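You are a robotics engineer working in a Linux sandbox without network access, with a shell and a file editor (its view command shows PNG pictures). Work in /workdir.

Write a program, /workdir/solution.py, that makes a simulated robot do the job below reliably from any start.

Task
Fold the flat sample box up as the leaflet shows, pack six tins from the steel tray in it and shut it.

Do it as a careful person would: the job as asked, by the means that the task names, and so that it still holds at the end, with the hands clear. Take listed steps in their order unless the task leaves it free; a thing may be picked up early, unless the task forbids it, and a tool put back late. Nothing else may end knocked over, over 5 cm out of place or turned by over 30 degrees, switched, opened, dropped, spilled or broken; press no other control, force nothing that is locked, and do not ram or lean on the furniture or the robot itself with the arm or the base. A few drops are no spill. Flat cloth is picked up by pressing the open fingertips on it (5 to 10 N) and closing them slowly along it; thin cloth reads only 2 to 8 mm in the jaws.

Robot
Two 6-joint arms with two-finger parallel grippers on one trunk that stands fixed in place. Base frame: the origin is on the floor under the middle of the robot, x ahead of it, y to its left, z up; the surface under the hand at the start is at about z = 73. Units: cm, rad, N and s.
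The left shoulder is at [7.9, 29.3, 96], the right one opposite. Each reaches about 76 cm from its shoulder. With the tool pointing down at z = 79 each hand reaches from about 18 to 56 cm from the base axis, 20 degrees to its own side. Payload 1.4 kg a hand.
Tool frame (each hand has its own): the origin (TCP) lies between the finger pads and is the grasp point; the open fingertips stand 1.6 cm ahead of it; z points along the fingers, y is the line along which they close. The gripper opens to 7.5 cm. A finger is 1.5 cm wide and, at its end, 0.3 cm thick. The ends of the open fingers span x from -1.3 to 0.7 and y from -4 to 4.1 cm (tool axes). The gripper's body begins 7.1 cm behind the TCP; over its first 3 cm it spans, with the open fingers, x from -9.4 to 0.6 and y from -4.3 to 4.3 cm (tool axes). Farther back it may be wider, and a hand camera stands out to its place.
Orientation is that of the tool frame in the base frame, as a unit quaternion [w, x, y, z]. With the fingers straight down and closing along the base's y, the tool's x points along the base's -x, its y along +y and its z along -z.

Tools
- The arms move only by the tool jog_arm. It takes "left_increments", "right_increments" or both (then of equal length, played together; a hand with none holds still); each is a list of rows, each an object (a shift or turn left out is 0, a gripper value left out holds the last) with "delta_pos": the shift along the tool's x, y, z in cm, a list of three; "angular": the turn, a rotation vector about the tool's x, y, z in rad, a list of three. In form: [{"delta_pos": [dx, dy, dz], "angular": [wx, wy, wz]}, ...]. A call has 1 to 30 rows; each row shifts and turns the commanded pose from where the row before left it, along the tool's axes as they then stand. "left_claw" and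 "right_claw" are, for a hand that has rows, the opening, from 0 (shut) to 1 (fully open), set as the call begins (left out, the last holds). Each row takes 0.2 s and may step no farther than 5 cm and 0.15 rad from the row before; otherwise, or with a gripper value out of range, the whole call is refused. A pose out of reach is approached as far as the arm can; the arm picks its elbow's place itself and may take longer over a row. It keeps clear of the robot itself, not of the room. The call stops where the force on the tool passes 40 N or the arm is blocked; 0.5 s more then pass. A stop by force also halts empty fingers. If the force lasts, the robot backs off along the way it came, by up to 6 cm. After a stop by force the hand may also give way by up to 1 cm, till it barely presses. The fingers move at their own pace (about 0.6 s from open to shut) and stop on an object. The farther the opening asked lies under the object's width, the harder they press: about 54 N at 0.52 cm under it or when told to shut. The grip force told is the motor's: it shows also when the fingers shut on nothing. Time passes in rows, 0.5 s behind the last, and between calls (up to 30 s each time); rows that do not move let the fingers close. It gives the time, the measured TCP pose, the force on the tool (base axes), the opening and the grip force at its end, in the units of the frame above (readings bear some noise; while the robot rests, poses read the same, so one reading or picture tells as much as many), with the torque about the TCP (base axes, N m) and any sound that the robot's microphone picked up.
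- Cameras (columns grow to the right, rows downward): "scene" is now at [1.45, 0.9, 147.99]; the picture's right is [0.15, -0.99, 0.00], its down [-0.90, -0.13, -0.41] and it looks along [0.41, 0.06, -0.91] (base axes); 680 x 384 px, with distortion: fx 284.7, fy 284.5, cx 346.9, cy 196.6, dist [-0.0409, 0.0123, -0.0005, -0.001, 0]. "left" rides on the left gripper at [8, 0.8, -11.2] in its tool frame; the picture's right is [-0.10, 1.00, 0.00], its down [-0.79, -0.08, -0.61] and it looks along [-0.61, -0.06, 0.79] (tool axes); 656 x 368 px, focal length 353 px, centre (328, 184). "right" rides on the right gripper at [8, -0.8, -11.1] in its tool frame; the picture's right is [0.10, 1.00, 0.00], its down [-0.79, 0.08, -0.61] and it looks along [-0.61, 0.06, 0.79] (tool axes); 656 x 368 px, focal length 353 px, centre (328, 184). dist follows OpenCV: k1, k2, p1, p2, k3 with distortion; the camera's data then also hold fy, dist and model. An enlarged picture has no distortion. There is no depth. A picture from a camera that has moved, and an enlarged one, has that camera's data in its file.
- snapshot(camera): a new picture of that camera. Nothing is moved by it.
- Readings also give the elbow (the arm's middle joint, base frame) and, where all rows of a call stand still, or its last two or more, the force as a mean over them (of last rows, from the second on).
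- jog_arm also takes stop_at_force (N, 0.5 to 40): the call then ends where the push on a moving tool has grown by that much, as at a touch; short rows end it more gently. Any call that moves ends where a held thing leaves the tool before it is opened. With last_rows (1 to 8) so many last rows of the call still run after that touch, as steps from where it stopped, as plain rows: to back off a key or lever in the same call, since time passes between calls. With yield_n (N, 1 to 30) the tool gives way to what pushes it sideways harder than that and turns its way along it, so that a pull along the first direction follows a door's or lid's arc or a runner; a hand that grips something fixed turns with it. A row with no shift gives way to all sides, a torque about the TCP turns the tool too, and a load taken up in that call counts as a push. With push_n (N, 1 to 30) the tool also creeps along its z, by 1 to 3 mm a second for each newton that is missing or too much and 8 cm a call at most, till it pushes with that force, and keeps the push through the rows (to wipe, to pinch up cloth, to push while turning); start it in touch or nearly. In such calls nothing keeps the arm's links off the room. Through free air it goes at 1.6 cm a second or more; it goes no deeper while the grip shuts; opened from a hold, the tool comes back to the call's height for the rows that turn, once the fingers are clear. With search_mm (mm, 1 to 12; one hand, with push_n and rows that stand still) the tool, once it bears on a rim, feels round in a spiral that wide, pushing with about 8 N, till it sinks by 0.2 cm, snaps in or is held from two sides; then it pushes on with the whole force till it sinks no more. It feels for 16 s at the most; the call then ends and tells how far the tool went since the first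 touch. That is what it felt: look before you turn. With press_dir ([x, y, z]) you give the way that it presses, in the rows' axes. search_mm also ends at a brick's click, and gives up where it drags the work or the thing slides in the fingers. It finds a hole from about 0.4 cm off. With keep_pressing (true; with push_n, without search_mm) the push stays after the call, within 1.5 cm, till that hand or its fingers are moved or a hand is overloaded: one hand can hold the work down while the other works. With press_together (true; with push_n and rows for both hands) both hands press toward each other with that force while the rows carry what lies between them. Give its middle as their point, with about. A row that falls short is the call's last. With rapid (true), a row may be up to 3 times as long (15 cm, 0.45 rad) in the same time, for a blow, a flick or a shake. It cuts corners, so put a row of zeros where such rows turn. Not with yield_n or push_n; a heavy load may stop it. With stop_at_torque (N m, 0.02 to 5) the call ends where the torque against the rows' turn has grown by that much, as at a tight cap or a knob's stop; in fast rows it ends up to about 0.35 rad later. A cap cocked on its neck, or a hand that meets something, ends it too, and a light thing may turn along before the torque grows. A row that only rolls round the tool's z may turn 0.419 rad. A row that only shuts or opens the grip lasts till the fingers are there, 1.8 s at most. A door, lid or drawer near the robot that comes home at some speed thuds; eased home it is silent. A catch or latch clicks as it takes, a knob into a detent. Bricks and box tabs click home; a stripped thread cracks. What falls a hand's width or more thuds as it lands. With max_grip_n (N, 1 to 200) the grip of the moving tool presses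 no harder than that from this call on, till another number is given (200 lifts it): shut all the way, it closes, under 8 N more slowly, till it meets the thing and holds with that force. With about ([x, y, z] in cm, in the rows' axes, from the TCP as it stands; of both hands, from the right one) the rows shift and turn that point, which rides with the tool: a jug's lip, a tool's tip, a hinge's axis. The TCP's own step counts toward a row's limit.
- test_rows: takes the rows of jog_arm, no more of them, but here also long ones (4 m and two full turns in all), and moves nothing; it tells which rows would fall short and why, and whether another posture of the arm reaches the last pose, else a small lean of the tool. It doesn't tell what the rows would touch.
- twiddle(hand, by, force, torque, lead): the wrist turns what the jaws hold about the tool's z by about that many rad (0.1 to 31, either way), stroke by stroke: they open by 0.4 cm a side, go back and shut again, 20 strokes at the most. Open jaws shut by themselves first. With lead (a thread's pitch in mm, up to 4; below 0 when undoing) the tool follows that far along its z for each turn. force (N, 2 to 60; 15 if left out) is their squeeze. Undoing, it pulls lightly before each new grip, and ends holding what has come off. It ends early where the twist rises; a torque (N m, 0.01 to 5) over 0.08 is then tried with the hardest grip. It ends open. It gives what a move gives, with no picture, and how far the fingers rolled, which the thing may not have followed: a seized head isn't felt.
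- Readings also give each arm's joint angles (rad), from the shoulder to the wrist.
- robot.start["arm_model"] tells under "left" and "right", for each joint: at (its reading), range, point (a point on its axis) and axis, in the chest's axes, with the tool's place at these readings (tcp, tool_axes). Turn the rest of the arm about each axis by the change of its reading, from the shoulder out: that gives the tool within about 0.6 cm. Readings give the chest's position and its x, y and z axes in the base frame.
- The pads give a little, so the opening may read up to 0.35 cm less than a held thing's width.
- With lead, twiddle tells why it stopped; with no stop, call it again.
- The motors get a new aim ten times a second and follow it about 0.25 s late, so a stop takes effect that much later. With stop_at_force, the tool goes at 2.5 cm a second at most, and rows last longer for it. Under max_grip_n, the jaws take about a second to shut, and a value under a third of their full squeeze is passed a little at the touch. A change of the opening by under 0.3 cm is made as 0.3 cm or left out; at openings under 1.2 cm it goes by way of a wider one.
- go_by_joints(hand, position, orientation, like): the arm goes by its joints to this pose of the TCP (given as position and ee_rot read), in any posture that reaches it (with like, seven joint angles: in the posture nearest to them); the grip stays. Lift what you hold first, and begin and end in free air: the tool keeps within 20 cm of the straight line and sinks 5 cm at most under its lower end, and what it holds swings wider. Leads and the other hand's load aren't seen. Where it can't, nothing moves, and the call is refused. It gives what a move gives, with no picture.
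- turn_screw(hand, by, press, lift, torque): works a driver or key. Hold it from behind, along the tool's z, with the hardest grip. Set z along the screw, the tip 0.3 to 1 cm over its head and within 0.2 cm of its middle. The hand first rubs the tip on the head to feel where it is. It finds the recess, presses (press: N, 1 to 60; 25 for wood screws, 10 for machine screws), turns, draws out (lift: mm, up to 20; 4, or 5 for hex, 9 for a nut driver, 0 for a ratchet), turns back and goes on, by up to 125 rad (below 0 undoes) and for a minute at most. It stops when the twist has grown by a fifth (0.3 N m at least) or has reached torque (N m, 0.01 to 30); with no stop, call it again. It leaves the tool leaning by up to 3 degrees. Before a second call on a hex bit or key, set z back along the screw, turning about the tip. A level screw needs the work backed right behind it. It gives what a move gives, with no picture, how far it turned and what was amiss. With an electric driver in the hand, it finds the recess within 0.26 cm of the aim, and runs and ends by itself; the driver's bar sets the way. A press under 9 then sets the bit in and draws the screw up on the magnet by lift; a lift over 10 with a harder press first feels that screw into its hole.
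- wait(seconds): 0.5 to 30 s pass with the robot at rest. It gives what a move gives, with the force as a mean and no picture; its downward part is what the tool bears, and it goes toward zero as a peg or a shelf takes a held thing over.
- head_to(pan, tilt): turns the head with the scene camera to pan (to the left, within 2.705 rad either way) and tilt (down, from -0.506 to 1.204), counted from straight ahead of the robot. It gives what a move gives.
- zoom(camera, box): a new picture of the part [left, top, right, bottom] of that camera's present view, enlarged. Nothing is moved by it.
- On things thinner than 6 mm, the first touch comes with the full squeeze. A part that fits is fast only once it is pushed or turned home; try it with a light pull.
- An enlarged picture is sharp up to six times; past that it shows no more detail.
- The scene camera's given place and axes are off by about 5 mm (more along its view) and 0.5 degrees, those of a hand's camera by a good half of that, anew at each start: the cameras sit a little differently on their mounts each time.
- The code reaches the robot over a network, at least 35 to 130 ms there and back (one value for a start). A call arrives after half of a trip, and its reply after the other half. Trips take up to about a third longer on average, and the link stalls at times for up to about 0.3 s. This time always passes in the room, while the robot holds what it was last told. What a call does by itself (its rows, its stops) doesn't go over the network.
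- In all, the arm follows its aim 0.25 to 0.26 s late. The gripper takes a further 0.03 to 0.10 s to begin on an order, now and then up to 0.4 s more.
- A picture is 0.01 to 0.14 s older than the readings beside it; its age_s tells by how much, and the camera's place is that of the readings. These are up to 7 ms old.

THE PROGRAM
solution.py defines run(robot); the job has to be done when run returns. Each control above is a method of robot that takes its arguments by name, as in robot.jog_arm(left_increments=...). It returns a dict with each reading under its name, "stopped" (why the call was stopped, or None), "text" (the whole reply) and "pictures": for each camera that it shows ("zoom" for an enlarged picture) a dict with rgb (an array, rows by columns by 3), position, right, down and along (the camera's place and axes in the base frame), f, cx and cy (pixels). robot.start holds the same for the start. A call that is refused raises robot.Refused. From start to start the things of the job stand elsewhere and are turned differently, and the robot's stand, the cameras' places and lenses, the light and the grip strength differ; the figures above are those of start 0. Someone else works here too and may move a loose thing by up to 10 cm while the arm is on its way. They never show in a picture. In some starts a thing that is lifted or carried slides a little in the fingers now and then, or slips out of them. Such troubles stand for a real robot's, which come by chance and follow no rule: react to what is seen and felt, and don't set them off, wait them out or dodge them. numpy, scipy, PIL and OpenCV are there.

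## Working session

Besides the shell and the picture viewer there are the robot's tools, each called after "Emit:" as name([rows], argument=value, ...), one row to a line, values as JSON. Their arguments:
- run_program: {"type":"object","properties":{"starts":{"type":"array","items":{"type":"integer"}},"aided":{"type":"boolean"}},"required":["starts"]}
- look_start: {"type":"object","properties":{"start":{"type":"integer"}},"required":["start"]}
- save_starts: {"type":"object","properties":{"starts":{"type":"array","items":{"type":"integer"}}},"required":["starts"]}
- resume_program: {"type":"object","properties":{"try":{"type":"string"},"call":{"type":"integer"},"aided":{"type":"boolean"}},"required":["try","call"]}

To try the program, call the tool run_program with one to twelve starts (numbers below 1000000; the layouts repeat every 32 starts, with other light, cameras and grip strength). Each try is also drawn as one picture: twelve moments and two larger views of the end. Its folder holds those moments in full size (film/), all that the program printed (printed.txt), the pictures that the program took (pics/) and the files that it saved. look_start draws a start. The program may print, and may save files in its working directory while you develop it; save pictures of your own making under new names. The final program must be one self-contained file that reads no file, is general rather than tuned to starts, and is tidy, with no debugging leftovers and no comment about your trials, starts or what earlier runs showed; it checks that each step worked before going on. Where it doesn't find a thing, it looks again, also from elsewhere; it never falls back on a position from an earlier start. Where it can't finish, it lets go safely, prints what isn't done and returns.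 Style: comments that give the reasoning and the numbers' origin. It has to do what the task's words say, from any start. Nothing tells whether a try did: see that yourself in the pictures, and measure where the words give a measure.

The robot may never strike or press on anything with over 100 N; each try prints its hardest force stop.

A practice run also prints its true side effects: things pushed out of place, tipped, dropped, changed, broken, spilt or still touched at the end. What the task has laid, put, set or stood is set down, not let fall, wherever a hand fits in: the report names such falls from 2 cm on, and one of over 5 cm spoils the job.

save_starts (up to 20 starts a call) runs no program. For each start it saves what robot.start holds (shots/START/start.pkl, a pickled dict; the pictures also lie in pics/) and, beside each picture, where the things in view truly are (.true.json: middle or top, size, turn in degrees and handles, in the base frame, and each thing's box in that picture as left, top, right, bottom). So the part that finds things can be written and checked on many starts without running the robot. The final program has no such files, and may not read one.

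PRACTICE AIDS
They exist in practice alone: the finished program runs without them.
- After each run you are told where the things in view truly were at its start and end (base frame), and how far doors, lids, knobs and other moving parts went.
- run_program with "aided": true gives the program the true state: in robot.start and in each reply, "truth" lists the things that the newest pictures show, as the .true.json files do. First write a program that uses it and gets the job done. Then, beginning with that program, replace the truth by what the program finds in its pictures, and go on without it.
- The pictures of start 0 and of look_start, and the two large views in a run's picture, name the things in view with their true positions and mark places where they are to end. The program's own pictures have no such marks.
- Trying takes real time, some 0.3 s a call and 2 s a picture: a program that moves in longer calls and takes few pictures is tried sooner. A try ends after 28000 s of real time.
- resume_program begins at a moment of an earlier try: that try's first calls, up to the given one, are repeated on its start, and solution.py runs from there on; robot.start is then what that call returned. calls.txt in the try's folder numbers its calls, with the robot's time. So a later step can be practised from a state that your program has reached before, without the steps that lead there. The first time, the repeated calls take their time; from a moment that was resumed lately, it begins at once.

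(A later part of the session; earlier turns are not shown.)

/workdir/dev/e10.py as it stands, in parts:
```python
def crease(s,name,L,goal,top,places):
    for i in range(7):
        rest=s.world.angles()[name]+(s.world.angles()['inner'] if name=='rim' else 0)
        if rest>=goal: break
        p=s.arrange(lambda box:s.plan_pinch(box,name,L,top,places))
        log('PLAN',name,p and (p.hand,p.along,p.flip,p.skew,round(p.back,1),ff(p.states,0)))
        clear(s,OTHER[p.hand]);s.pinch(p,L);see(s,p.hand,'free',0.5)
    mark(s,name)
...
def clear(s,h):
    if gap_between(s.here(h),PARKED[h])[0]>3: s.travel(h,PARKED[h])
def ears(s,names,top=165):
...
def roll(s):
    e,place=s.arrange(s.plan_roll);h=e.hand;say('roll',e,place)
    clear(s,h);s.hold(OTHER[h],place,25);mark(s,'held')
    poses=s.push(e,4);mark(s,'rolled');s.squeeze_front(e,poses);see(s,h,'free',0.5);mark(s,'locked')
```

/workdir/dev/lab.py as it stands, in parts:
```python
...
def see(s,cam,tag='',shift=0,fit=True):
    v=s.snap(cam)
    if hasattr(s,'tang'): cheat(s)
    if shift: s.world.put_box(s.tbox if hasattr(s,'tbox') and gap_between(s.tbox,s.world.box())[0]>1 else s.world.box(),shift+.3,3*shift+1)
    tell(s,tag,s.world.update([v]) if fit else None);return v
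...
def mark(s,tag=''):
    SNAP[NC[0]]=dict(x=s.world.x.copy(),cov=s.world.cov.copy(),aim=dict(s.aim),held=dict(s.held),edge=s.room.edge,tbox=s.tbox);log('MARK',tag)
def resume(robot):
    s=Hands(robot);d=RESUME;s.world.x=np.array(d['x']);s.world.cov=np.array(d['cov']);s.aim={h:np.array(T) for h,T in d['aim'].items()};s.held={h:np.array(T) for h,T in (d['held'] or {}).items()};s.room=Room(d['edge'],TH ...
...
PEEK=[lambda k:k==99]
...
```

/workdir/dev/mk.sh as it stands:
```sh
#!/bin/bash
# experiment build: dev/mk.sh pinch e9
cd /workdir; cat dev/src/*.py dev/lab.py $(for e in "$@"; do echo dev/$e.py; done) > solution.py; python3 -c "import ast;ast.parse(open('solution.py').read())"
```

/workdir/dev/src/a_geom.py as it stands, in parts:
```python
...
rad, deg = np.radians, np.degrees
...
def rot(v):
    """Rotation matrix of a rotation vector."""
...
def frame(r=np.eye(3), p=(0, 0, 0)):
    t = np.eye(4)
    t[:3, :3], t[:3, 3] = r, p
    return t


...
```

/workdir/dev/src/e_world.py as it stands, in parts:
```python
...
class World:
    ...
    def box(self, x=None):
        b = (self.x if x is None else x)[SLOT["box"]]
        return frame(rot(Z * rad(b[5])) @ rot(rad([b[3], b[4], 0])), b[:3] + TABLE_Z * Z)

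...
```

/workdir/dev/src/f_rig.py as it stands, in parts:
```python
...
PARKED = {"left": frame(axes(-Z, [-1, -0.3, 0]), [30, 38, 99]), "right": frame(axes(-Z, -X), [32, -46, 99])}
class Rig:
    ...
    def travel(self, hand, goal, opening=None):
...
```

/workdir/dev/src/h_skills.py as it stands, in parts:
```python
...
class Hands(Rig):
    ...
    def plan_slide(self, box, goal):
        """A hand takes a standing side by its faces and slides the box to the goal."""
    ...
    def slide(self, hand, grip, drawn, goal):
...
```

```bash
cd /workdir; cat dev/src/c_view.py dev/src/d_arm.py dev/src/e_world.py
```

```text
# ---------------------------------------------------------------- pictures
class View:
    """One picture, with its camera's pose (camera to base) and lens."""

    def __init__(self, camera, picture):
        self.camera = camera
        self.rgb = np.asarray(picture["rgb"], np.float32)
        r = np.column_stack([picture["right"], picture["down"], picture["along"]])
        self.pose = frame(Rotation.from_matrix(r).as_matrix(), picture["position"])
        self.focal = np.array([picture["f"], picture.get("fy", picture["f"])])
        self.centre = np.array([picture["cx"], picture["cy"]]) - 0.5  # as array indices
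        self.dist = np.array(picture.get("dist", np.zeros(5)), float)
        self.size = np.array(self.rgb.shape[1::-1])
        smooth = cv2.GaussianBlur(self.rgb, (0, 0), 0.7)
        # Green minus red is linear in a mixed pixel, so it places an edge truly;
        # divided by the brightness it tells card (0.2) from wood (-0.07) and greys (0).
        self.excess = smooth[..., 1] - smooth[..., 0]
        self.level = smooth[..., 1] + smooth[..., 0] + 10
        self.hidden = np.zeros(self.excess.shape, np.uint8)

    def project(self, points, pose=None):
        local = apply(inverse(self.pose if pose is None else pose), points)
        xy = np.clip(local[..., :2] / np.maximum(local[..., 2:], 1e-2), -3, 3)
        if self.dist.any():
            k1, k2, p1, p2, k3 = self.dist
            x, y = xy[..., 0], xy[..., 1]
            r2 = x * x + y * y
            gain = 1 + r2 * (k1 + r2 * (k2 + r2 * k3))
            xy = np.stack([x * gain + 2 * p1 * x * y + p2 * (r2 + 2 * x * x),
                           y * gain + p1 * (r2 + 2 * y * y) + 2 * p2 * x * y], -1)
        return xy * self.focal + self.centre

    def onto_plane(self, pixels, height):
        """Where the rays through these pixels meet a level plane."""
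        xy = (np.asarray(pixels, float).reshape(-1, 2) - self.centre) / self.focal
        if self.dist.any():
            xy = cv2.undistortPoints(xy[:, None], np.eye(3), self.dist)[:, 0]
        rays = np.column_stack([xy, np.ones(len(xy))]) @ self.pose[:3, :3].T
        eye = self.pose[:3, 3]
        return eye + rays * ((height - eye[2]) / np.minimum(rays[:, 2:], -1e-3))

    @staticmethod
    def sample(image, pixels):
        at = np.asarray(pixels, np.float32)
        flat = at.reshape(-1, at.shape[-2], 2)
        values = cv2.remap(image, flat[..., 0], flat[..., 1], cv2.INTER_LINEAR, borderMode=cv2.BORDER_REPLICATE)
        return values.reshape(at.shape[:-1] + image.shape[2:])

    def shows(self, pixels, margin=3):
        inside = np.all((pixels > margin) & (pixels < self.size - 1 - margin), -1)
        index = np.clip(pixels, 0, self.size - 1).astype(int)
        return inside & (self.hidden[index[..., 1], index[..., 0]] == 0)

    def hide(self, points, pose=None, grow=0):
        """Mark the picture of a convex body, given by its corners, as not telling anything."""
        local = apply(inverse(self.pose if pose is None else pose), points)
        if (local[:, 2] > 1).sum() >= 3:
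            hull = cv2.convexHull(self.project(points[local[:, 2] > 1], pose).astype(np.int32))
            cv2.fillConvexPoly(self.hidden, hull, 1)
            if grow:
                cv2.polylines(self.hidden, [hull], True, 1, 2 * grow)


GREEN = 0.09  # between the card's 0.2 and the 0.04 that a colour cast gives to grey


def first_panel_hit(frames, eye, targets):
    """For rays from the eye through the targets: the nearest panel's share of the way (inf: none)."""
    nearest = np.full(len(targets), np.inf)
    for name, panel in NET.items():
        back = inverse(frames[name])
        start, rays = apply(back, eye), (targets - eye) @ back[:3, :3].T
        face = CARD if start[2] > CARD / 2 else 0.0
        share = (face - start[2]) / np.where(np.abs(rays[:, 2]) < 1e-9, 1e-9, rays[:, 2])
        hit = (share > 0) & (panel.outside(start + share[:, None] * rays) < 0)
        nearest = np.where(hit, np.minimum(nearest, share), nearest)
    return nearest


def place_cuts(frames, index):
    stack = np.array(list(frames[name] for name in NET))[CUT_PANEL[index]]
    turn = stack[:, :3, :3]
    return [np.einsum("nij,nj->ni", turn, CUT_POINT[index]) + stack[:, :3, 3],
            np.einsum("nij,nj->ni", turn, CUT_OUT[index]), np.einsum("nij,nj->ni", turn, CUT_FACE[index])]


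def visible_cuts(view, pose, frames):
    """The cut edges at which this view should show green turning into something else.

    Gives their indices, pixels and outward directions in the picture. The cut
    itself is brown, so an edge shows against other card too if the cut faces the eye.
    """
    index = np.arange(len(CUT_PANEL))
    points, out, face = place_cuts(frames, index)
    eye = pose[:3, 3]
    sight = unit(eye - points)
    pixels = view.project(points, pose)
    keep = (np.sum(face * sight, 1) > 0.12) & view.shows(pixels)
    index, points, out, face, sight, pixels = (a[keep] for a in (index, points, out, face, sight, pixels))
    along = unit(view.project(points + 0.05 * np.cross(out, face), pose) - pixels + 1e-9)
    normal = np.column_stack([along[:, 1], -along[:, 0]])
    normal *= np.sign(np.sum(normal * (view.project(points + 0.05 * out, pose) - pixels), 1))[:, None]
    distance = np.linalg.norm(eye - points, axis=1)
    pixel_size = distance / view.focal[0]
    unblocked = first_panel_hit(frames, eye, points - 0.1 * out) > 1 - 0.25 / distance
    cut_shows = CARD * np.sum(out * sight, 1) > 1.6 * pixel_size
    beside = points + (normal @ pose[:3, :2].T) * np.maximum(3 * pixel_size, 0.12)[:, None]
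    on_table = np.isinf(first_panel_hit(frames, eye, beside))
    keep = unblocked & (cut_shows | on_table)
    return index[keep], pixels[keep], normal[keep]


def edge_strength(view, pixels, normal, reach):
    """Along each normal, at every pixel within reach: how clearly green ends there (0 to 1)."""
    steps = np.arange(-reach - 3, reach + 4)
    line = pixels[:, None] + steps[None, :, None] * normal[:, None]
    excess, level = view.sample(view.excess, line), view.sample(view.level, line)
    inner = (excess[:, :-6] + excess[:, 1:-5]) / (level[:, :-6] + level[:, 1:-5])
    fall = (excess[:, 2:-4] - excess[:, 4:-2]) / np.minimum(level[:, 1:-5], 400)
    outer = np.minimum(excess[:, 4:-2] / level[:, 4:-2], excess[:, 5:-1] / level[:, 5:-1])
    good = (inner > GREEN) & (outer < 0.7 * inner) & view.shows(line[:, 1:-5]) & view.shows(line[:, 5:-1])
    return np.where(good, np.maximum(fall, 0), 0.0)


def find_edges(view, pixels, normal, reach):
    """The nearest clear end of the green along each normal, each within its reach: pixels, or nan."""
    if not len(pixels):
        return np.zeros(0)
    widest = int(np.ceil(reach.max())) + 1
    strength = edge_strength(view, pixels, normal, widest)
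    peak = (strength[:, 1:-1] >= strength[:, :-2]) & (strength[:, 1:-1] >= strength[:, 2:]) & (strength[:, 1:-1] > 0.035)
    offsets = np.arange(-widest + 1, widest)
    share = np.abs(offsets) / reach[:, None]
    merit = np.where(peak & (share <= 1), np.minimum(strength[:, 1:-1], 0.1) * np.exp(-2 * share ** 2), 0)
    best = merit.argmax(1)
    rows = np.arange(len(best))
    a, b, c = strength[rows, best], strength[rows, best + 1], strength[rows, best + 2]
    fine = np.where((a > 0) & (c > 0), 0.5 * (a - c) / np.minimum(a - 2 * b + c, -1e-6), 0)
    return np.where(merit.max(1) > 0, offsets[best] + fine, np.nan)



# ---------------------------------------------------------------- the arms
# Link sizes (cm) and joint ranges (rad) are those of robot.start["arm_model"].
# The left arm is the mirror image of the right one.
SIGN = {"left": -1, "right": 1}
SHOULDER_OUT, SHOULDER_Z, UPPER_ARM, FOREARM, FOREARM_BEND, WRIST_LINK = 2.0, 96.0, 26.4, 25.22, 0.2403, 7.39
WRIST_TO_TCP = np.array([4.41, 0.0, 16.63])
JOINT_LOW = np.array([-2.583, -1.536, 0.035, -1.536, 0.035, -2.059])
JOINT_HIGH = np.array([3.019, 2.059, 3.054, 1.536, 3.107, 2.059])


def arm_base(hand):
    return np.array([6.0, -30.0 * SIGN[hand], 0.0])


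def arm_chain(hand, q):
    """The tool's pose for six joint angles, and each joint's point and axis."""
    s = SIGN[hand]
    plane = rot(Z * s * q[0])
    out, across = plane[:, 0], plane[:, 1]
    points = [arm_base(hand), arm_base(hand) + SHOULDER_OUT * out + SHOULDER_Z * Z]
    for length, slope in ((UPPER_ARM, q[1]), (FOREARM, q[1] + q[2] - FOREARM_BEND), (WRIST_LINK, sum(q[1:4]))):
        points.append(points[-1] + length * (np.sin(slope) * out + np.cos(slope) * Z))
    wrist = plane @ rot(Y * sum(q[1:4])) @ rot(X * s * (q[4] - np.pi / 2))
    r = wrist @ rot(Z * s * q[5])
    joint_axes = [s * Z, across, across, across, s * wrist[:, 0], s * wrist[:, 2]]
    return frame(r, points[-1] + r @ WRIST_TO_TCP), np.array(points + points[-1:]), np.array(joint_axes)


def arm_angles(hand, poses):
    """Elbow-up joint angles for tool poses (any number), and the room left to the nearest joint limit."""
    s = SIGN[hand]
    r = poses[..., :3, :3]
    wrist = poses[..., :3, 3] - r @ WRIST_TO_TCP - arm_base(hand)
    bearing = np.arctan2(wrist[..., 1], wrist[..., 0])
    c, n = np.cos(bearing)[..., None], np.sin(bearing)[..., None]
    out, across = c * r[..., 0, :] + n * r[..., 1, :], c * r[..., 1, :] - n * r[..., 0, :]
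    pitch = np.arctan2(out[..., 2], r[..., 2, 2]) % (2 * np.pi)
    far = np.hypot(wrist[..., 0], wrist[..., 1]) - SHOULDER_OUT - WRIST_LINK * np.sin(pitch)
    up = wrist[..., 2] - SHOULDER_Z - WRIST_LINK * np.cos(pitch)
    cosine = (far ** 2 + up ** 2 - UPPER_ARM ** 2 - FOREARM ** 2) / (2 * UPPER_ARM * FOREARM)
    bend = np.arccos(np.clip(cosine, -1, 1))
    lean = np.arctan2(far, up) - np.arctan2(FOREARM * np.sin(bend), UPPER_ARM + FOREARM * np.cos(bend))
    q = np.stack([s * bearing, lean, bend + FOREARM_BEND, pitch - lean - bend - FOREARM_BEND,
                  np.pi / 2 - s * np.arcsin(np.clip(across[..., 2], -1, 1)),
                  s * np.arctan2(across[..., 0], across[..., 1])], -1)
    room = np.minimum(q - JOINT_LOW, JOINT_HIGH - q).min(-1)
    return q, np.minimum(room, np.where(cosine < 1, 0.5 * bend - 0.1, -0.1 - 3 * (cosine - 1)))


# The hand in its tool frame, from the robot's description and its outline in the
# hand cameras. A finger's cross sections: z, x from, x to, thickness.
FINGER = ((1.6, -0.6, 0.7, 0.28), (-1.4, -4.1, 0.7, 0.8), (-6.2, -9.4, 0.7, 2.5))
TIP, OPEN = 1.6, 7.5  # the fingertips' lead over the TCP, and the widest opening


def box_corners(x, y, z):
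    return np.array([[a, b, c] for a in x for b in y for c in z], float)


def finger_pieces(opening):
    """The corners of each finger's two convex halves."""
    pieces = []
    for side in (1, -1):
        rings = [box_corners((x0, x1), side * (opening / 2 + np.array([0, thick])), (z,)) for z, x0, x1, thick in FINGER]
        pieces += [np.vstack(rings[:2]), np.vstack(rings[1:])]
    return pieces


def hand_pieces(opening):
    half = max(4.6, opening / 2 + 2.6)
    return finger_pieces(opening) + [box_corners((-9.4, 0.9), (-half, half), (-6.4, -10.1))]


WRIST_PIECES = [box_corners((-7.6, -1.2), (-3.2, 3.2), (-10, -20)),  # the gripper's motor
                box_corners((5.5, 10.8), (-3, 3), (-10, -14.8)),  # the camera
                box_corners((-2, 7), (-1.3, 1.3), (-12, -15))]  # its stalk


def link_piece(a, b, radius):
    return np.vstack([p + box_corners(*[(-radius, radius)] * 3) * 0.85 for p in (a, b)])


def arm_pieces(hand, q, opening):
    """Convex pieces that cover the whole arm, in the base frame."""
    tool, points, _ = arm_chain(hand, q)
    links = [link_piece(a, b, r) for a, b, r in zip(points[1:4], points[2:5], (6, 5, 4.5))]
    return [apply(tool, piece) for piece in hand_pieces(opening) + WRIST_PIECES] + links


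def sag(hand, q):
    """How far the joints give under the arm's weight, beyond their mean (degrees).

    Hand-camera views of a known object give 0.25 and 0.6 degrees per N m at the
    elbow and the wrist; the masses (kg) need only be rough for that.
    """
    tool, points, joint_axes = arm_chain(hand, q)
    loads = ((1.0, (points[2] + points[3]) / 2), (0.4, points[4]), (0.8, apply(tool, [-3.5, 0, -10])))
    torque = [sum(0.0981 * m * joint_axes[j] @ np.cross(at - points[j], -Z) for m, at in loads[j - 2:]) for j in (2, 3)]
    return np.array([0, 0, 0.25 * (torque[0] - 4.0), 0.6 * (torque[1] - 0.7), 0, 0])


# ---------------------------------------------------------------- what is where
TABLE_Z = 73.0
HANDS = ("left", "right")


def blocks(**sizes):
    ends = np.cumsum(list(sizes.values()))
    return {name: np.arange(end - size, end) for (name, size), end in zip(sizes.items(), ends)}


# The state, in cm and degrees. A joint truly stands at its reading plus a fixed
# offset plus a small play that changes as it moves; a mount is a camera's error.
SLOT = blocks(box=6, creases=len(CREASES), scene_mount=6, left_offset=6, left_play=6, left_mount=6,
              right_offset=6, right_play=6, right_mount=6)
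SLOT.update({name: SLOT["creases"][[k]] for k, name in enumerate(CREASES)})
PLAY = np.array([0.12, 0.12, 0.15, 0.3, 0.3, 0.2])
# The hand cameras' places in their tool frames; the pictures' own are noisy.
LENS = {hand: frame(Rotation.from_matrix(np.array([[0.098 * s, -0.787, -0.609], [0.995, 0.078 * s, 0.059 * s],
                                                   [0, -0.612, 0.791]])).as_matrix(), [8.0, -0.79 * s, -11.2])
        for hand, s in SIGN.items()}


def carried_by(crease):
    """For each panel: does it turn with this crease?"""
    def hangs(name):
        return name is not None and (name == crease or hangs(NET[name].parent))
    return np.array([hangs(name) for name in NET])


CARRIED = {name: carried_by(name) for name in CREASES}


def twists(pose_of, x, slots):
    """How a pose moves (shift at the origin, turn) per unit of each of these state values."""
    back, result = inverse(pose_of(x)), []
    for k in slots:
        nudged = x.copy()
        nudged[k] += 1e-4
        d = (pose_of(nudged) @ back) / 1e-4
        result.append([*d[:3, 3], d[2, 1], d[0, 2], d[1, 0]])
    return np.array(result).T


class World:
    """A Kalman filter over the box, its creases, and the errors of arms and cameras."""

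    def __init__(self):
        spread = np.zeros(SLOT["right_mount"][-1] + 1)
        spread[SLOT["box"]] = 1
        spread[SLOT["creases"]] = 0.3
        spread[SLOT["scene_mount"]] = [0.5, 0.5, 0.8, 0.5, 0.5, 0.5]
        for hand in HANDS:
            spread[SLOT[hand + "_offset"]] = [1.0, 1.3, 1.5, 3.0, 2.0, 2.0]
            spread[SLOT[hand + "_play"]] = PLAY
            spread[SLOT[hand + "_mount"]] = [0.2, 0.2, 0.25, 0.3, 0.3, 0.3]
        self.x, self.cov = np.zeros(len(spread)), np.diag(spread ** 2)
        self.joints, self.opening = {}, {}

    def assume(self, name, value, spread):
        """Forget what was known of a part of the state, and take this instead."""
        slots = SLOT[name]
        self.cov[slots, :] = self.cov[:, slots] = 0
        self.cov[slots, slots] = np.square(spread)
        self.x[slots] = value

    def doubt(self, name, spread):
        self.cov[SLOT[name], SLOT[name]] += np.square(spread)

    def spread(self, name):
        return np.sqrt(self.cov[SLOT[name], SLOT[name]])

    def put_box(self, pose, shift=0.5, turn=2.0, loose=False):
        """The box is about at this pose: flat on the table, or loose in height and tilt."""
        yaw = np.arctan2(pose[1, 0], pose[0, 0])
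        tilt = deg(rotvec(rot(-Z * yaw) @ pose[:3, :3]))[:2] if loose else (0, 0)
        self.assume("box", [*pose[:2, 3], pose[2, 3] - TABLE_Z if loose else 0, *tilt, deg(yaw)],
                    [shift, shift, shift if loose else 0.03, *[turn if loose else 0.1] * 2, turn])

    def note_readings(self, reply):
        for hand in HANDS:
            q = np.delete(reply[hand + "_joint angles"], 2)
            # The play is new after about half a radian of travel.
            keep = np.exp(-np.abs(q - self.joints.get(hand, q)) / 0.5)
            slots = SLOT[hand + "_play"]
            self.x[slots] *= keep
            self.cov[slots, :] *= keep[:, None]
            self.cov[:, slots] *= keep
            self.cov[slots, slots] += PLAY ** 2 * (1 - keep ** 2)
            self.joints[hand], self.opening[hand] = q, reply[hand + "_grip_width"]

    def box(self, x=None):
        b = (self.x if x is None else x)[SLOT["box"]]
        return frame(rot(Z * rad(b[5])) @ rot(rad([b[3], b[4], 0])), b[:3] + TABLE_Z * Z)

    def angles(self, x=None):
        return dict(zip(CREASES, (self.x if x is None else x)[SLOT["creases"]]))

    def frames(self, x=None):
        return panel_frames(self.angles(x), self.box(x))

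    def joint_error(self, hand, q, x):
        return rad(x[SLOT[hand + "_offset"]] + x[SLOT[hand + "_play"]] + sag(hand, q))

    def true_joints(self, hand, x=None):
        return self.joints[hand] + self.joint_error(hand, self.joints[hand], self.x if x is None else x)

    def tool(self, hand, x=None):
        """Where the tool truly is."""
        return arm_chain(hand, self.true_joints(hand, x))[0]

    def reading_for(self, hand, pose):
        """The pose to command for the tool to be truly at this one."""
        q = arm_angles(hand, pose)[0]
        return arm_chain(hand, q - self.joint_error(hand, q, self.x))[0] @ inverse(arm_chain(hand, q)[0]) @ pose

    def pose_for(self, hand, reading):
        q = arm_angles(hand, reading)[0]
        return arm_chain(hand, q + self.joint_error(hand, q, self.x))[0] @ inverse(arm_chain(hand, q)[0]) @ reading

    def camera(self, view, x=None):
        x = self.x if x is None else x
        mount = x[SLOT[view.camera + "_mount"]]
        if view.camera == "scene":
            return frame(rot(rad(mount[3:])) @ view.pose[:3, :3], view.pose[:3, 3] + mount[:3])
        return self.tool(view.camera, x) @ LENS[view.camera] @ frame(rot(rad(mount[3:])), mount[:3])

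    def view(self, camera, picture):
        """A picture taken at the last readings, with the arms masked out."""
        view = View(camera, picture)
        pose = self.camera(view)
        for hand in HANDS:
            pieces = arm_pieces(hand, self.true_joints(hand), self.opening[hand])
            for piece in pieces[:5] if hand == camera else pieces:
                view.hide(piece, pose, grow=12 if hand == camera else 3)
        return view

    def edge_slopes(self, view, x, index, normal):
        """Pixels of these edge points, and how they move along their normals with the state."""
        frames, pose = self.frames(x), self.camera(view, x)
        points = place_cuts(frames, index)[0]
        pixels = view.project(points, pose)
        pull = np.column_stack([np.sum((view.project(points + 0.01 * e, pose) - pixels) * normal, 1) / 0.01 for e in (X, Y, Z)])
        wrench = np.hstack([pull, np.cross(points, pull)])
        slope = np.zeros((len(index), len(x)))
        slope[:, SLOT["box"]] = wrench @ twists(self.box, x, SLOT["box"])
        for name in CREASES:
            axis = rad(frames[name][:3, :3] @ NET[name].axis)
            twist = np.r_[np.cross(apply(frames[name], NET[name].pivot), axis), axis]
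            slope[:, SLOT[name][0]] = (wrench @ twist) * CARRIED[name][CUT_PANEL[index]]
        slots = np.concatenate([SLOT[key] for key in SLOT if key.startswith(view.camera + "_")])
        slope[:, slots] = -wrench @ twists(lambda at: self.camera(view, at), x, slots)
        return pixels, slope

    def fit(self, views, start=None, rounds=9):
        """Move the state till the model's cut edges lie on those seen (iterated Kalman update).

        Each edge is looked for only as far off as the state's doubt allows, and
        counts the less the farther it lies from what the others say. Gives the
        new state, its covariance, and the edge points expected and found.
        """
        x = (self.x if start is None else start).copy()
        prior = np.linalg.inv(self.cov)
        cov = self.cov
        for turn in range(rounds):
            rows = []
            for view in views:
                index, _, normal = visible_cuts(view, self.camera(view, x), self.frames(x))
                pixels, slope = self.edge_slopes(view, x, index, normal)
                doubt = np.sqrt(np.einsum("ij,jk,ik->i", slope, cov, slope))
                reach = np.clip(2.5 * doubt + 2.5, 3, 45)
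                rows.append((index, find_edges(view, pixels, normal, reach), slope, reach))
            index, offset, slope, reach = (np.concatenate(column) for column in zip(*rows))
            expected, ok = index, ~np.isnan(offset)
            index, offset, slope, reach = index[ok], offset[ok], slope[ok], reach[ok]
            step = np.zeros(len(x))
            for scale in (0.6, 0.4, 0.3, 0.25, 0.25):
                # Neighbouring points share their errors, hence a noise of over a pixel.
                trust = 1 / (1 + ((slope @ step - offset) / (scale * reach)) ** 2) ** 2 / (0.6 * reach) ** 2
                weight = prior + slope.T @ (slope * trust[:, None])
                step = np.linalg.solve(weight, prior @ (self.x - x) + slope.T @ (trust * offset))
            x += step
            cov = np.linalg.inv(weight) + self.cov * 0.25 ** (turn + 1) * (turn < rounds - 3)
        return x, cov, expected, index[np.abs(slope @ step - offset) < 1.5]

    def update(self, views, start=None, share=0.6):
        """Take in what the views show, if enough of the expected edges are there."""
        x, cov, expected, found = self.fit(views, start)
        good = len(found) >= max(12, share * len(expected))
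        if good:
            self.x, self.cov = x, (cov + cov.T) / 2
        self.expected, self.found = expected, found
        return good


def top_view(view, pose, height, corner, size, pitch):
    """The pixels of a level grid: rows along x, columns along y."""
    grid = np.mgrid[:size[0], :size[1]].transpose(1, 2, 0) * pitch + corner
    pixels = view.project(np.dstack([grid, np.full(size, height)]), pose)
    return pixels, view.shows(pixels)


def find_blank(view, pose):
    """The flat blank's pose by its green shape, at any turn, and the share of it that shows."""
    pitch, corner, half = 0.5, np.array([-25.0, -100.0]), 70
    pixels, shown = top_view(view, pose, TABLE_Z + CARD, corner, (280, 400), pitch)
    green = view.sample(view.excess, pixels) / view.sample(view.level, pixels) > GREEN
    evidence = (np.where(green, 1, -1) * shown).astype(np.float32)
    grid = np.mgrid[-half:half + 1, -half:half + 1].transpose(1, 2, 0) * pitch
    outside = np.min([panel.outside(grid) for panel in NET.values()], 0)
    shape = np.where(outside < 0, 1, np.where(outside < 2, -1, 0)).astype(np.float32)
    best = (-np.inf,)
    for yaw in range(-180, 180, 4):
        turned = cv2.warpAffine(shape, cv2.getRotationMatrix2D((half, half), yaw, 1), shape.shape)
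        score = cv2.matchTemplate(evidence, turned, cv2.TM_CCORR)
        cell = np.unravel_index(score.argmax(), score.shape)
        best = max(best, (score[cell] / np.abs(shape).sum(), yaw, cell))
    score, yaw, cell = best
    return frame(rot(Z * rad(yaw)), [*(corner + (np.array(cell) + half) * pitch), TABLE_Z]), score
```

```bash
cd /workdir; sed -n 10,30p dev/e10.py; echo ----; cat dev/e14.py; cat dev/g.sh dev/l.sh dev/why.py
```

```text
def clear(s,h):
    if gap_between(s.here(h),PARKED[h])[0]>3: s.travel(h,PARKED[h])
def ears(s,names,top=165):
  for name in names:
    for _ in range(3):
        if s.world.angles()[name]>70: break
        e,place=s.arrange(lambda box:s.plan_turn(box,name,top));h=e.hand;say(name,e,place)
        if OTHER[h] in s.held and gap_between(s.place,place)[0]>0.1: s.unhold(OTHER[h])
        if h in s.held: s.unhold(h)
        if OTHER[h] not in s.held: clear(s,h);s.hold(OTHER[h],place,18);s.place=place
        s.turn_ear(e)
        see(s,h,'free',0.3)
  for h in list(s.held): s.unhold(h)
  mark(s,'ears')
def roll(s):
    e,place=s.arrange(s.plan_roll);h=e.hand;say('roll',e,place)
    clear(s,h);s.hold(OTHER[h],place,25);mark(s,'held')
    poses=s.push(e,4);mark(s,'rolled');s.squeeze_front(e,poses);see(s,h,'free',0.5);mark(s,'locked')
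----
def main(robot,S):
    s=resume(robot);S.append(s);PEEK[0]=lambda k:k in(32,99)
    ears(s,['far back ear','near back ear','near front ear','far front ear'])
    crease(s,'rim',5.34,33,98,(2.7,-2.7))
    PEEK[0]=lambda k:True
    roll(s)
    s.travel('left',PARKED['left']);clear(s,'right');see(s,'scene','free');mark(s,'end')
#!/bin/bash
/workdir/dev/l.sh ${1:-0} 400 | grep -E "PLAN|PEEK|free|TEXT|MARK|NOTE${2:+|$2}" | sed "s/ front ear/F/g;s/ back ear/B/g;s/'//g;s/: /=/g;s/, / /g" | cut -c1-250
#!/bin/bash
# print the newest run's log from line $1
d=$(ls -d /workdir/runs/* | tail -1); grep -v STATE $d/log.txt | awk -v n=${1:-0} '$1>=n' | cut -c1-${2:-250}
def why(s,top=3):
    """patch choose to explain"""
    old=s.choose
    def choose(hand,poses,stages,cost,other=None,batch=250):
        r=old(hand,poses,stages,cost,other,batch)
        if r is None:
            q,room=arm_angles(hand,poses);k=room.min(1).argmax()
            ok=np.flatnonzero(room.min(1)>0.05)
            print(hand,'n',len(poses),'reachable',len(ok),'best room',np.round(room[k],2),'q',np.round(q[k,room[k].argmin()],2))
            if len(ok):
                ok=ok[:300];sp=np.array([s.room.spare(hand,poses[ok][:,[j]],[st],other) for j,st in enumerate(stages)]).T
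                for i in np.argsort(-sp.min(1))[:top]: print('   ',ok[i],np.round(sp[i],1))
        else: print(hand,'ok',r)
        return r
    s.choose=choose
def worst(s,hand,pose,stage):
    q=arm_angles(hand,pose)[0];b=arm_balls(hand,pose,q,stage.opening);out=[]
    for name,p in NET.items():
        g=np.where(ON_FINGER&(name in stage.touched),9,p.distance(apply(inverse(stage.frames[name]),b)))-RADII-KEEP;out.append((round(g.min(),2),name,int(g.argmin())))
    for name,sl in list(s.room.things.items())+[('table',s.room.table),('plate',ROBOT_BODY[0])]:
        g=sl.distance(b)-RADII-KEEP
        if name=='plate': g=np.where(ON_HAND,g,99)
        out.append((round(g.min(),2),name,int(g.argmin())))
    return [(float(a),n,(np.round(HAND_BALLS[k,[0,2,5]],1).tolist() if k<len(HAND_BALLS) else 'link')) for a,n,k in sorted(out)[:2]]
def why2(s,n=3):
    old=s.choose
    def choose(hand,poses,stages,cost,other=None,batch=250):
        r=old(hand,poses,stages,cost,other,batch)
        if other is None:
            q,room=arm_angles(hand,poses);ok=np.flatnonzero(room.min(1)>0.05);print(hand,'reachable',len(ok),'min cost all',cost.min().round(2),'result',r)
            for i in ok[np.argsort(cost[ok])[:n]]:
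                sp=np.array([s.room.spare(hand,poses[[i]][:,[j]],[st])[0] for j,st in enumerate(stages)]);j=sp.argmin()
                print('  ',i,round(cost[i],2),np.round(poses[i,1,:3,2],2),np.round(poses[i,1,:3,0],2),np.round(sp,1),j,worst(s,hand,poses[i,j],stages[j]))
        return r
    s.choose=choose
```

View /workdir/start0/pics/000_scene.png

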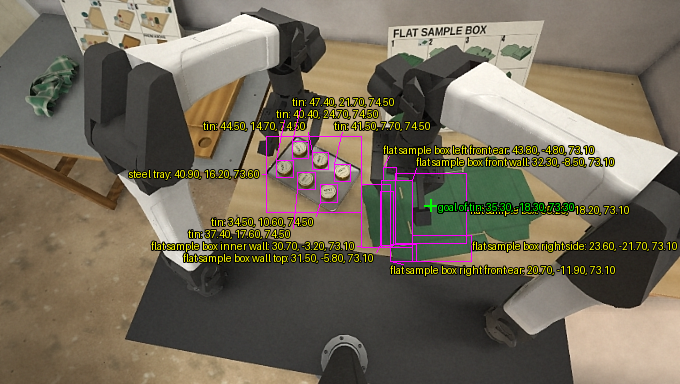

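```bash
cd /workdir; cat > dev/e14.py <<'EOF'
def main(robot,S):
    s=resume(robot);S.append(s);PEEK[0]=lambda k:k in(32,99)
    goal=frame(rot(Z*rad(5)),[40,-23,73]);way=s.plan_slide(s.world.box(),goal);s.slide(*way,goal);see(s,way[0],'free',1.0);mark(s,'slid')
    ears(s,['far back ear','near back ear','near front ear','far front ear'])
    crease(s,'rim',5.34,33,98,(2.7,-2.7))
    PEEK[0]=lambda k:True
    roll(s)
    s.travel('left',PARKED['left']);clear(s,'right');see(s,'scene','free');mark(s,'end')
EOF
dev/mk.sh resume e10 e14
```

```text
(no output)
```

Emit:
resume_program(try="036_start10", call=254, aided=true)

```text
start 10: the program ran to its end; ended at 649 s after 209 calls; force stops 0; side effects: none; picture: runs/040_start10/film.png
truly, at the start (base frame, cm): flat sample box middle [38.3, -23.4, 73.1], turned -177.0 degrees; tin middle [41.4, 8.4, 74.5], turned 61.0 degrees; flat sample box inside top [38.3, -23.5, 73.3], turned -177.0 degrees; tin middle [51.5, 12.2, 74.5], turned 38.0 degrees; tin middle [37.7, 18.5, 74.5], turned 130.0 degrees; tin middle [48.3, 5.3, 74.5], turned 15.0 degrees; tin middle [44.6, 15.3, 74.5], turned 84.0 degrees; tin middle [34.5, 11.6, 74.5], turned 107.0 degrees; flat sample box front wall middle [37.8, -13.3, 73.1], turned to -0.0 degrees (shut 90.0, open 0.0); flat sample box wall top middle [37.7, -10.5, 73.1], turned to -0.0 degrees (shut 90.0, open 0.0); flat sample box inner wall middle [37.5, -7.7, 73.1], turned to -0.0 degrees (shut 90.0, open 0.0); flat sample box right front ear middle [25.7, -13.8, 73.1], turned to -0.0 degrees (shut 90.0, open 0.0); flat sample box right side middle [26.2, -24.0, 73.1], turned to 0.0 degrees (shut 90.0, open 0.0); flat sample box left front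 ear middle [49.9, -12.5, 73.1], turned to -0.0 degrees (shut 90.0, open 0.0); flat sample box left side middle [50.4, -22.8, 73.1], turned to 0.0 degrees (shut 90.0, open 0.0); flat sample box back wall middle [38.8, -33.5, 73.1], turned to -0.0 degrees (shut 90.0, open 0.0)
truly, at the end (base frame, cm): flat sample box middle [38.0, -29.9, 73.2], turned 174.0 degrees; tin middle [41.4, 8.4, 74.5], turned 61.0 degrees; flat sample box inside top [38.0, -30.0, 73.3], turned 174.0 degrees; tin middle [51.5, 12.2, 74.5], turned 38.0 degrees; tin middle [37.7, 18.5, 74.5], turned 130.0 degrees; tin middle [48.3, 5.3, 74.5], turned 15.0 degrees; tin middle [44.6, 15.3, 74.5], turned 84.0 degrees; tin middle [34.5, 11.6, 74.5], turned 107.0 degrees; flat sample box right back ear middle [29.9, -36.8, 76.1], turned to 81.7 degrees (shut 90.0, open 0.0); flat sample box lid middle [36.1, -49.5, 73.1], turned to -0.0 degrees (shut 90.0, open 0.0); flat sample box back wall middle [37.1, -39.9, 73.1], turned to 0.0 degrees (shut 90.0, open 0.0); flat sample box left back ear middle [44.5, -38.5, 75.8], turned to 76.0 degrees (shut 90.0, open 0.0); flat sample box right lid wing middle [25.1, -48.7, 73.2], turned to 0.1 degrees (shut 90.0, open 0.0); flat sample box lid flap middle [35.2, -58.6, 73.2], turned to 0.0 degrees (shut 90.0, open 0.0); flat sample box right side middle [28.0, -28.9, 75.6], turned to 79.5 degrees (shut 90.0, open 0.0); flat sample box left lid wing middle [47.1, -50.9, 73.2], turned to 0.6 degrees (shut 90.0, open 0.0)
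truly, parts that move: flat sample box front wall turns from 90 (shut) to 0 (open) degrees: -0 at the start, -2.1 to 7.8 on the way, -0 at the end; flat sample box wall top turns from 90 (shut) to 0 (open) degrees: -0 at the start, -0.4 to 93.3 on the way, 44.8 at the end; flat sample box inner wall turns from 90 (shut) to 0 (open) degrees: -0 at the start, -0.1 to 23.2 on the way, 8.9 at the end; flat sample box right front ear turns from 90 (shut) to 0 (open) degrees: -0 at the start, -2.9 to 156.4 on the way, 82 at the end; flat sample box right side turns from 90 (shut) to 0 (open) degrees: 0 at the start, 0 to 135.9 on the way, 79.5 at the end; flat sample box left front ear turns from 90 (shut) to 0 (open) degrees: -0 at the start, -13.7 to 144.7 on the way, 77.7 at the end; flat sample box left side turns from 90 (shut) to 0 (open) degrees: 0 at the start, 0 to 86.1 on the way, 84.5 at the end; flat sample box back wall turns from 90 (shut) to 0 (open) degrees: -0 at the start, -1.3 to 0.5 on the way, 0 at the end
```

```bash
cd /workdir; dev/g.sh 254; tail -5 runs/040_start10/printed.txt
```

```text
263 LOOK free True 64/67 box 39.4,-23.7,0.0,0.0,-0.0,6.1 true 39.9,-24.1,5.0 {far=(86 86.0) farF=(-14 None) farB=(-14 None) near=(79 79.6)}
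263 MARK slid
263 PLAN farB right 0.1 -0.10,-0.00,-0.99 -0.06,-1.00,0.01 -0.07,-0.00,-1.00 hold -2.0,15.6,1.9 -0.00,-0.00,-1.00
276 PEEK 38.7,-23.8,-1.0 {farB=142.6 far=78.8 farF=-13.7}
280 LOOK free True 88/93 box 38.1,-23.4,0.0,0.0,-0.0,0.5 true 38.9,-23.7,-0.0 {far=(80 80.3) farF=(-14 -13.7) farB=(77 77.1) near=(79 None)}
280 PLAN nearB right 0.5 0.18,0.21,-0.96 -0.02,0.98,0.21 -0.14,0.03,-0.99 hold -0.6,15.2,1.9 -0.00,-0.00,-1.00
295 PEEK 38.8,-23.7,-0.0 {nearB=158.5 near=76.3 farF=-13.6}
299 LOOK free True 82/89 box 38.2,-23.5,-0.0,-0.0,-0.0,-0.1 true 38.8,-23.7,-0.0 {far=(80 None) farF=(-14 -13.6) farB=(77 None) near=(79 79.7) nearB=(83 82.8)}
299 PLAN nearF right 0.5 0.18,-0.21,-0.96 -0.02,-0.98,0.21 -0.14,-0.03,-0.99 hold 7.8,15.4,2.0 0.00,-0.50,-0.87
314 PEEK 38.6,-23.6,-1.0 {nearF=156.4 near=74.5 farF=-13.6 nearB=82.7 far=80.3}
318 LOOK free True 48/57 box 37.9,-22.8,0.0,0.0,-0.0,-0.9 true 38.6,-23.6,-1.0 {inner=(2 0.9) far=(80 80.3) farF=(-14 -13.6) farB=(77 None) near=(80 80.0) nearF=(82 81.9) nearB=(83 82.7)}
318 PLAN farF right 0.3 -0.17,-0.00,-0.99 -0.07,1.00,0.01 -0.07,-0.00,-1.00 hold -7.3,15.6,2.0 0.23,-0.13,-0.97
332 PEEK 39.7,-23.4,3.0 {farF=144.7 far=80.8 nearF=81.9 farB=77.0 near=79.9}
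336 LOOK free True 59/64 box 38.9,-23.1,0.0,0.0,-0.0,2.8 true 39.6,-23.5,3.0 {front=(0 -1.8) far=(84 84.5) farF=(78 78.5) farB=(77 77.0) near=(80 79.9) nearF=(82 81.9) nearB=(83 None)}
337 MARK ears
337 PLAN rim (right -2.7 1 -12 np.float64(1.8) -2,7,1,6,7,10,14,7,21,22,7,31,30,7,42)
351 PEEK 39.6,-23.3,3.0 {inner=17.4 rim=27.4 nearF=81.7 farF=78.3 near=79.9 far=84.5 nearB=82.7}
354 LOOK free True 51/55 box 39.0,-22.8,-0.0,0.0,0.0,2.9 true 39.6,-23.5,3.0 {rim=(8 7.8) inner=(1 2.0) far=(85 84.5) farF=(78 78.3) farB=(77 None) near=(80 79.9) nearF=(83 81.7) nearB=(83 None)}
354 PLAN rim (right -2.7 1 -12 np.float64(1.6) 2,7,10,12,7,27,22,7,40,32,6,53,42,6,65)
363 PEEK 39.6,-23.8,3.0 {inner=18.7 rim=36.4 nearF=79.7 farF=78.2 near=80.0 far=84.5 nearB=82.6}
366 LOOK free True 50/56 box 39.2,-23.6,0.0,0.0,0.0,2.8 true 39.6,-24.1,3.0 {rim=(13 13.2) inner=(4 3.4) far=(85 84.5) farF=(78 78.2) farB=(77 None) near=(80 79.9) nearF=(80 79.7) nearB=(83 None)}
366 PLAN rim (right -2.7 1 -12 np.float64(1.8) 2,7,17,12,7,34,22,6,48,32,6,61,42,6,74)
374 PEEK 39.5,-25.4,2.0 {inner=18.6 rim=40.0 nearF=79.7 farF=78.1 near=79.9 far=84.5 nearB=82.3}
377 LOOK free True 50/54 box 39.1,-25.1,-0.0,0.0,0.0,2.0 true 39.5,-25.6,2.0 {rim=(16 15.5) inner=(4 4.1) far=(85 84.5) farF=(78 78.1) farB=(77 None) near=(79 79.9) nearF=(80 79.7) nearB=(83 None)}
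377 PLAN rim (right -2.7 1 -12 np.float64(1.9) 2,7,19,12,7,37,22,6,51,32,6,64,42,6,77)
386 PEEK 39.4,-26.9,2.0 {inner=20.7 rim=40.7 nearF=79.6 farF=77.9 near=79.9 far=84.5 nearB=82.1}
389 LOOK free True 49/53 box 39.0,-26.8,-0.0,0.0,0.0,2.1 true 39.4,-27.4,2.0 {rim=(16 15.6) inner=(5 5.1) far=(85 84.5) farF=(78 77.9) farB=(77 None) near=(79 79.9) nearF=(80 79.6) nearB=(82 82.1)}
389 PLAN rim (right -2.7 1 -12 np.float64(1.9) 2,7,21,12,7,39,22,6,52,32,6,66,42,6,80)
398 PEEK 39.3,-28.2,2.0 {inner=22.6 rim=42.8 nearF=79.5 farF=77.9 near=79.8 far=84.5 nearB=82.0}
401 LOOK free True 52/54 box 39.1,-28.2,0.0,0.0,0.0,1.8 true 39.4,-28.7,2.0 {rim=(18 18.0) inner=(5 5.7) far=(85 84.5) farF=(78 77.9) farB=(77 None) near=(79 79.8) nearF=(80 79.5) nearB=(82 82.0)}
401 PLAN rim (right -2.7 1 -12 np.float64(2.0) 2,7,23,12,7,42,22,6,56,32,6,70,42,5,84)
409 PEEK 39.2,-29.9,1.0 {inner=23.0 rim=44.2 nearF=79.5 farF=77.8 near=79.8 far=84.5 nearB=81.9}
412 LOOK free True 54/54 box 38.9,-29.8,0.0,0.0,0.0,1.5 true 39.2,-30.3,1.0 {rim=(18 18.9) inner=(6 6.3) far=(85 84.5) farF=(78 77.8) farB=(77 None) near=(79 79.8) nearF=(80 79.5) nearB=(82 81.9)}
412 PLAN rim (right -2.7 1 0 np.float64(2.1) 2,7,25,12,7,43,22,6,58,32,6,72,42,5,86)
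420 PEEK 39.2,-30.3,1.0 {inner=23.2 rim=93.3 nearF=79.5 farF=77.8 near=79.8 far=84.5 nearB=81.8}
423 LOOK free True 55/55 box 38.8,-29.8,0.0,0.0,0.0,1.6 true 39.2,-30.3,1.0 {rim=(45 45.2) inner=(10 9.8) far=(85 84.5) farF=(78 77.7) farB=(77 None) near=(79 79.8) nearF=(80 79.5) nearB=(82 81.8)}
423 MARK rim
423 PLAN roll left -1.5 0.21,-0.69,-0.69 0.98,0.15,0.15 0.21,-0.27,-0.94 hold -0.6,-4.8,1.9 0.00,-0.00,-1.00
429 MARK held
434 PEEK 39.2,-30.2,1.0 {inner=13.4 rim=69.1 nearB=81.8 front=7.2 farB=76.1 farF=77.7 nearF=79.4}
436 PEEK 39.2,-30.2,1.0 {inner=15.5 rim=78.6 nearB=81.8 front=7.3 farB=76.1 farF=77.7 nearF=79.4}
438 PEEK 39.2,-30.2,1.0 {nearB=81.8 inner=8.9 farB=76.1 rim=45.2 nearF=79.4 farF=77.7}
440 PEEK 39.2,-30.2,1.0 {nearB=81.8 inner=8.9 farF=77.7 nearF=79.4 rim=45.2 farB=76.1}
442 PEEK 39.2,-30.2,1.0 {nearB=81.8 farF=77.7 nearF=79.4 inner=8.9 rim=45.2 farB=76.1}
444 PEEK 39.2,-30.2,1.0 {nearB=81.8 farF=77.7 nearF=79.4 inner=8.9 rim=45.2 farB=76.1}
446 PEEK 39.2,-30.2,1.0 {nearB=81.8 farF=77.7 nearF=79.4 rim=45.2 inner=8.9 farB=76.1}
448 PEEK 39.2,-30.2,1.0 {rim=45.2 nearB=81.8 farF=77.7 nearF=79.4 inner=8.9 farB=76.1}
448 MARK rolled
450 PEEK 39.2,-30.2,1.0 {nearB=81.8 farF=77.7 rim=45.2 nearF=79.4 inner=8.9 farB=76.1}
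452 PEEK 39.2,-30.2,1.0 {rim=45.2 nearB=81.8 farF=77.7 nearF=79.4 inner=8.9 farB=76.1}
455 PEEK 39.2,-30.2,1.0 {rim=45.2 nearF=79.4 inner=8.9 nearB=81.8 farF=77.7 farB=76.1}
457 PEEK 38.0,-30.1,-6.0 {front=7.8 rim=44.9 inner=8.9 farB=76.0 nearF=88.7 farF=77.7 nearB=81.7}
460 LOOK free False 5/61 box 38.9,-30.1,0.0,0.0,0.0,1.6 true 38.0,-29.9,-6.0 {rim=(45 44.8) inner=(9 8.9) far=(84 None) farF=(77 77.7) farB=(76 76.0) near=(80 None) nearF=(82 82.0) nearB=(82 81.7)}
460 MARK locked
463 LOOK free True 151/160 box 37.6,-29.7,-0.0,0.0,0.0,-5.3 true 38.0,-29.9,-6.0 {rim=(45 None) inner=(9 None) far=(84 None) farF=(77 None) farB=(76 76.0) near=(80 79.5) nearF=(82 None) nearB=(82 81.7)}
463 MARK end
```

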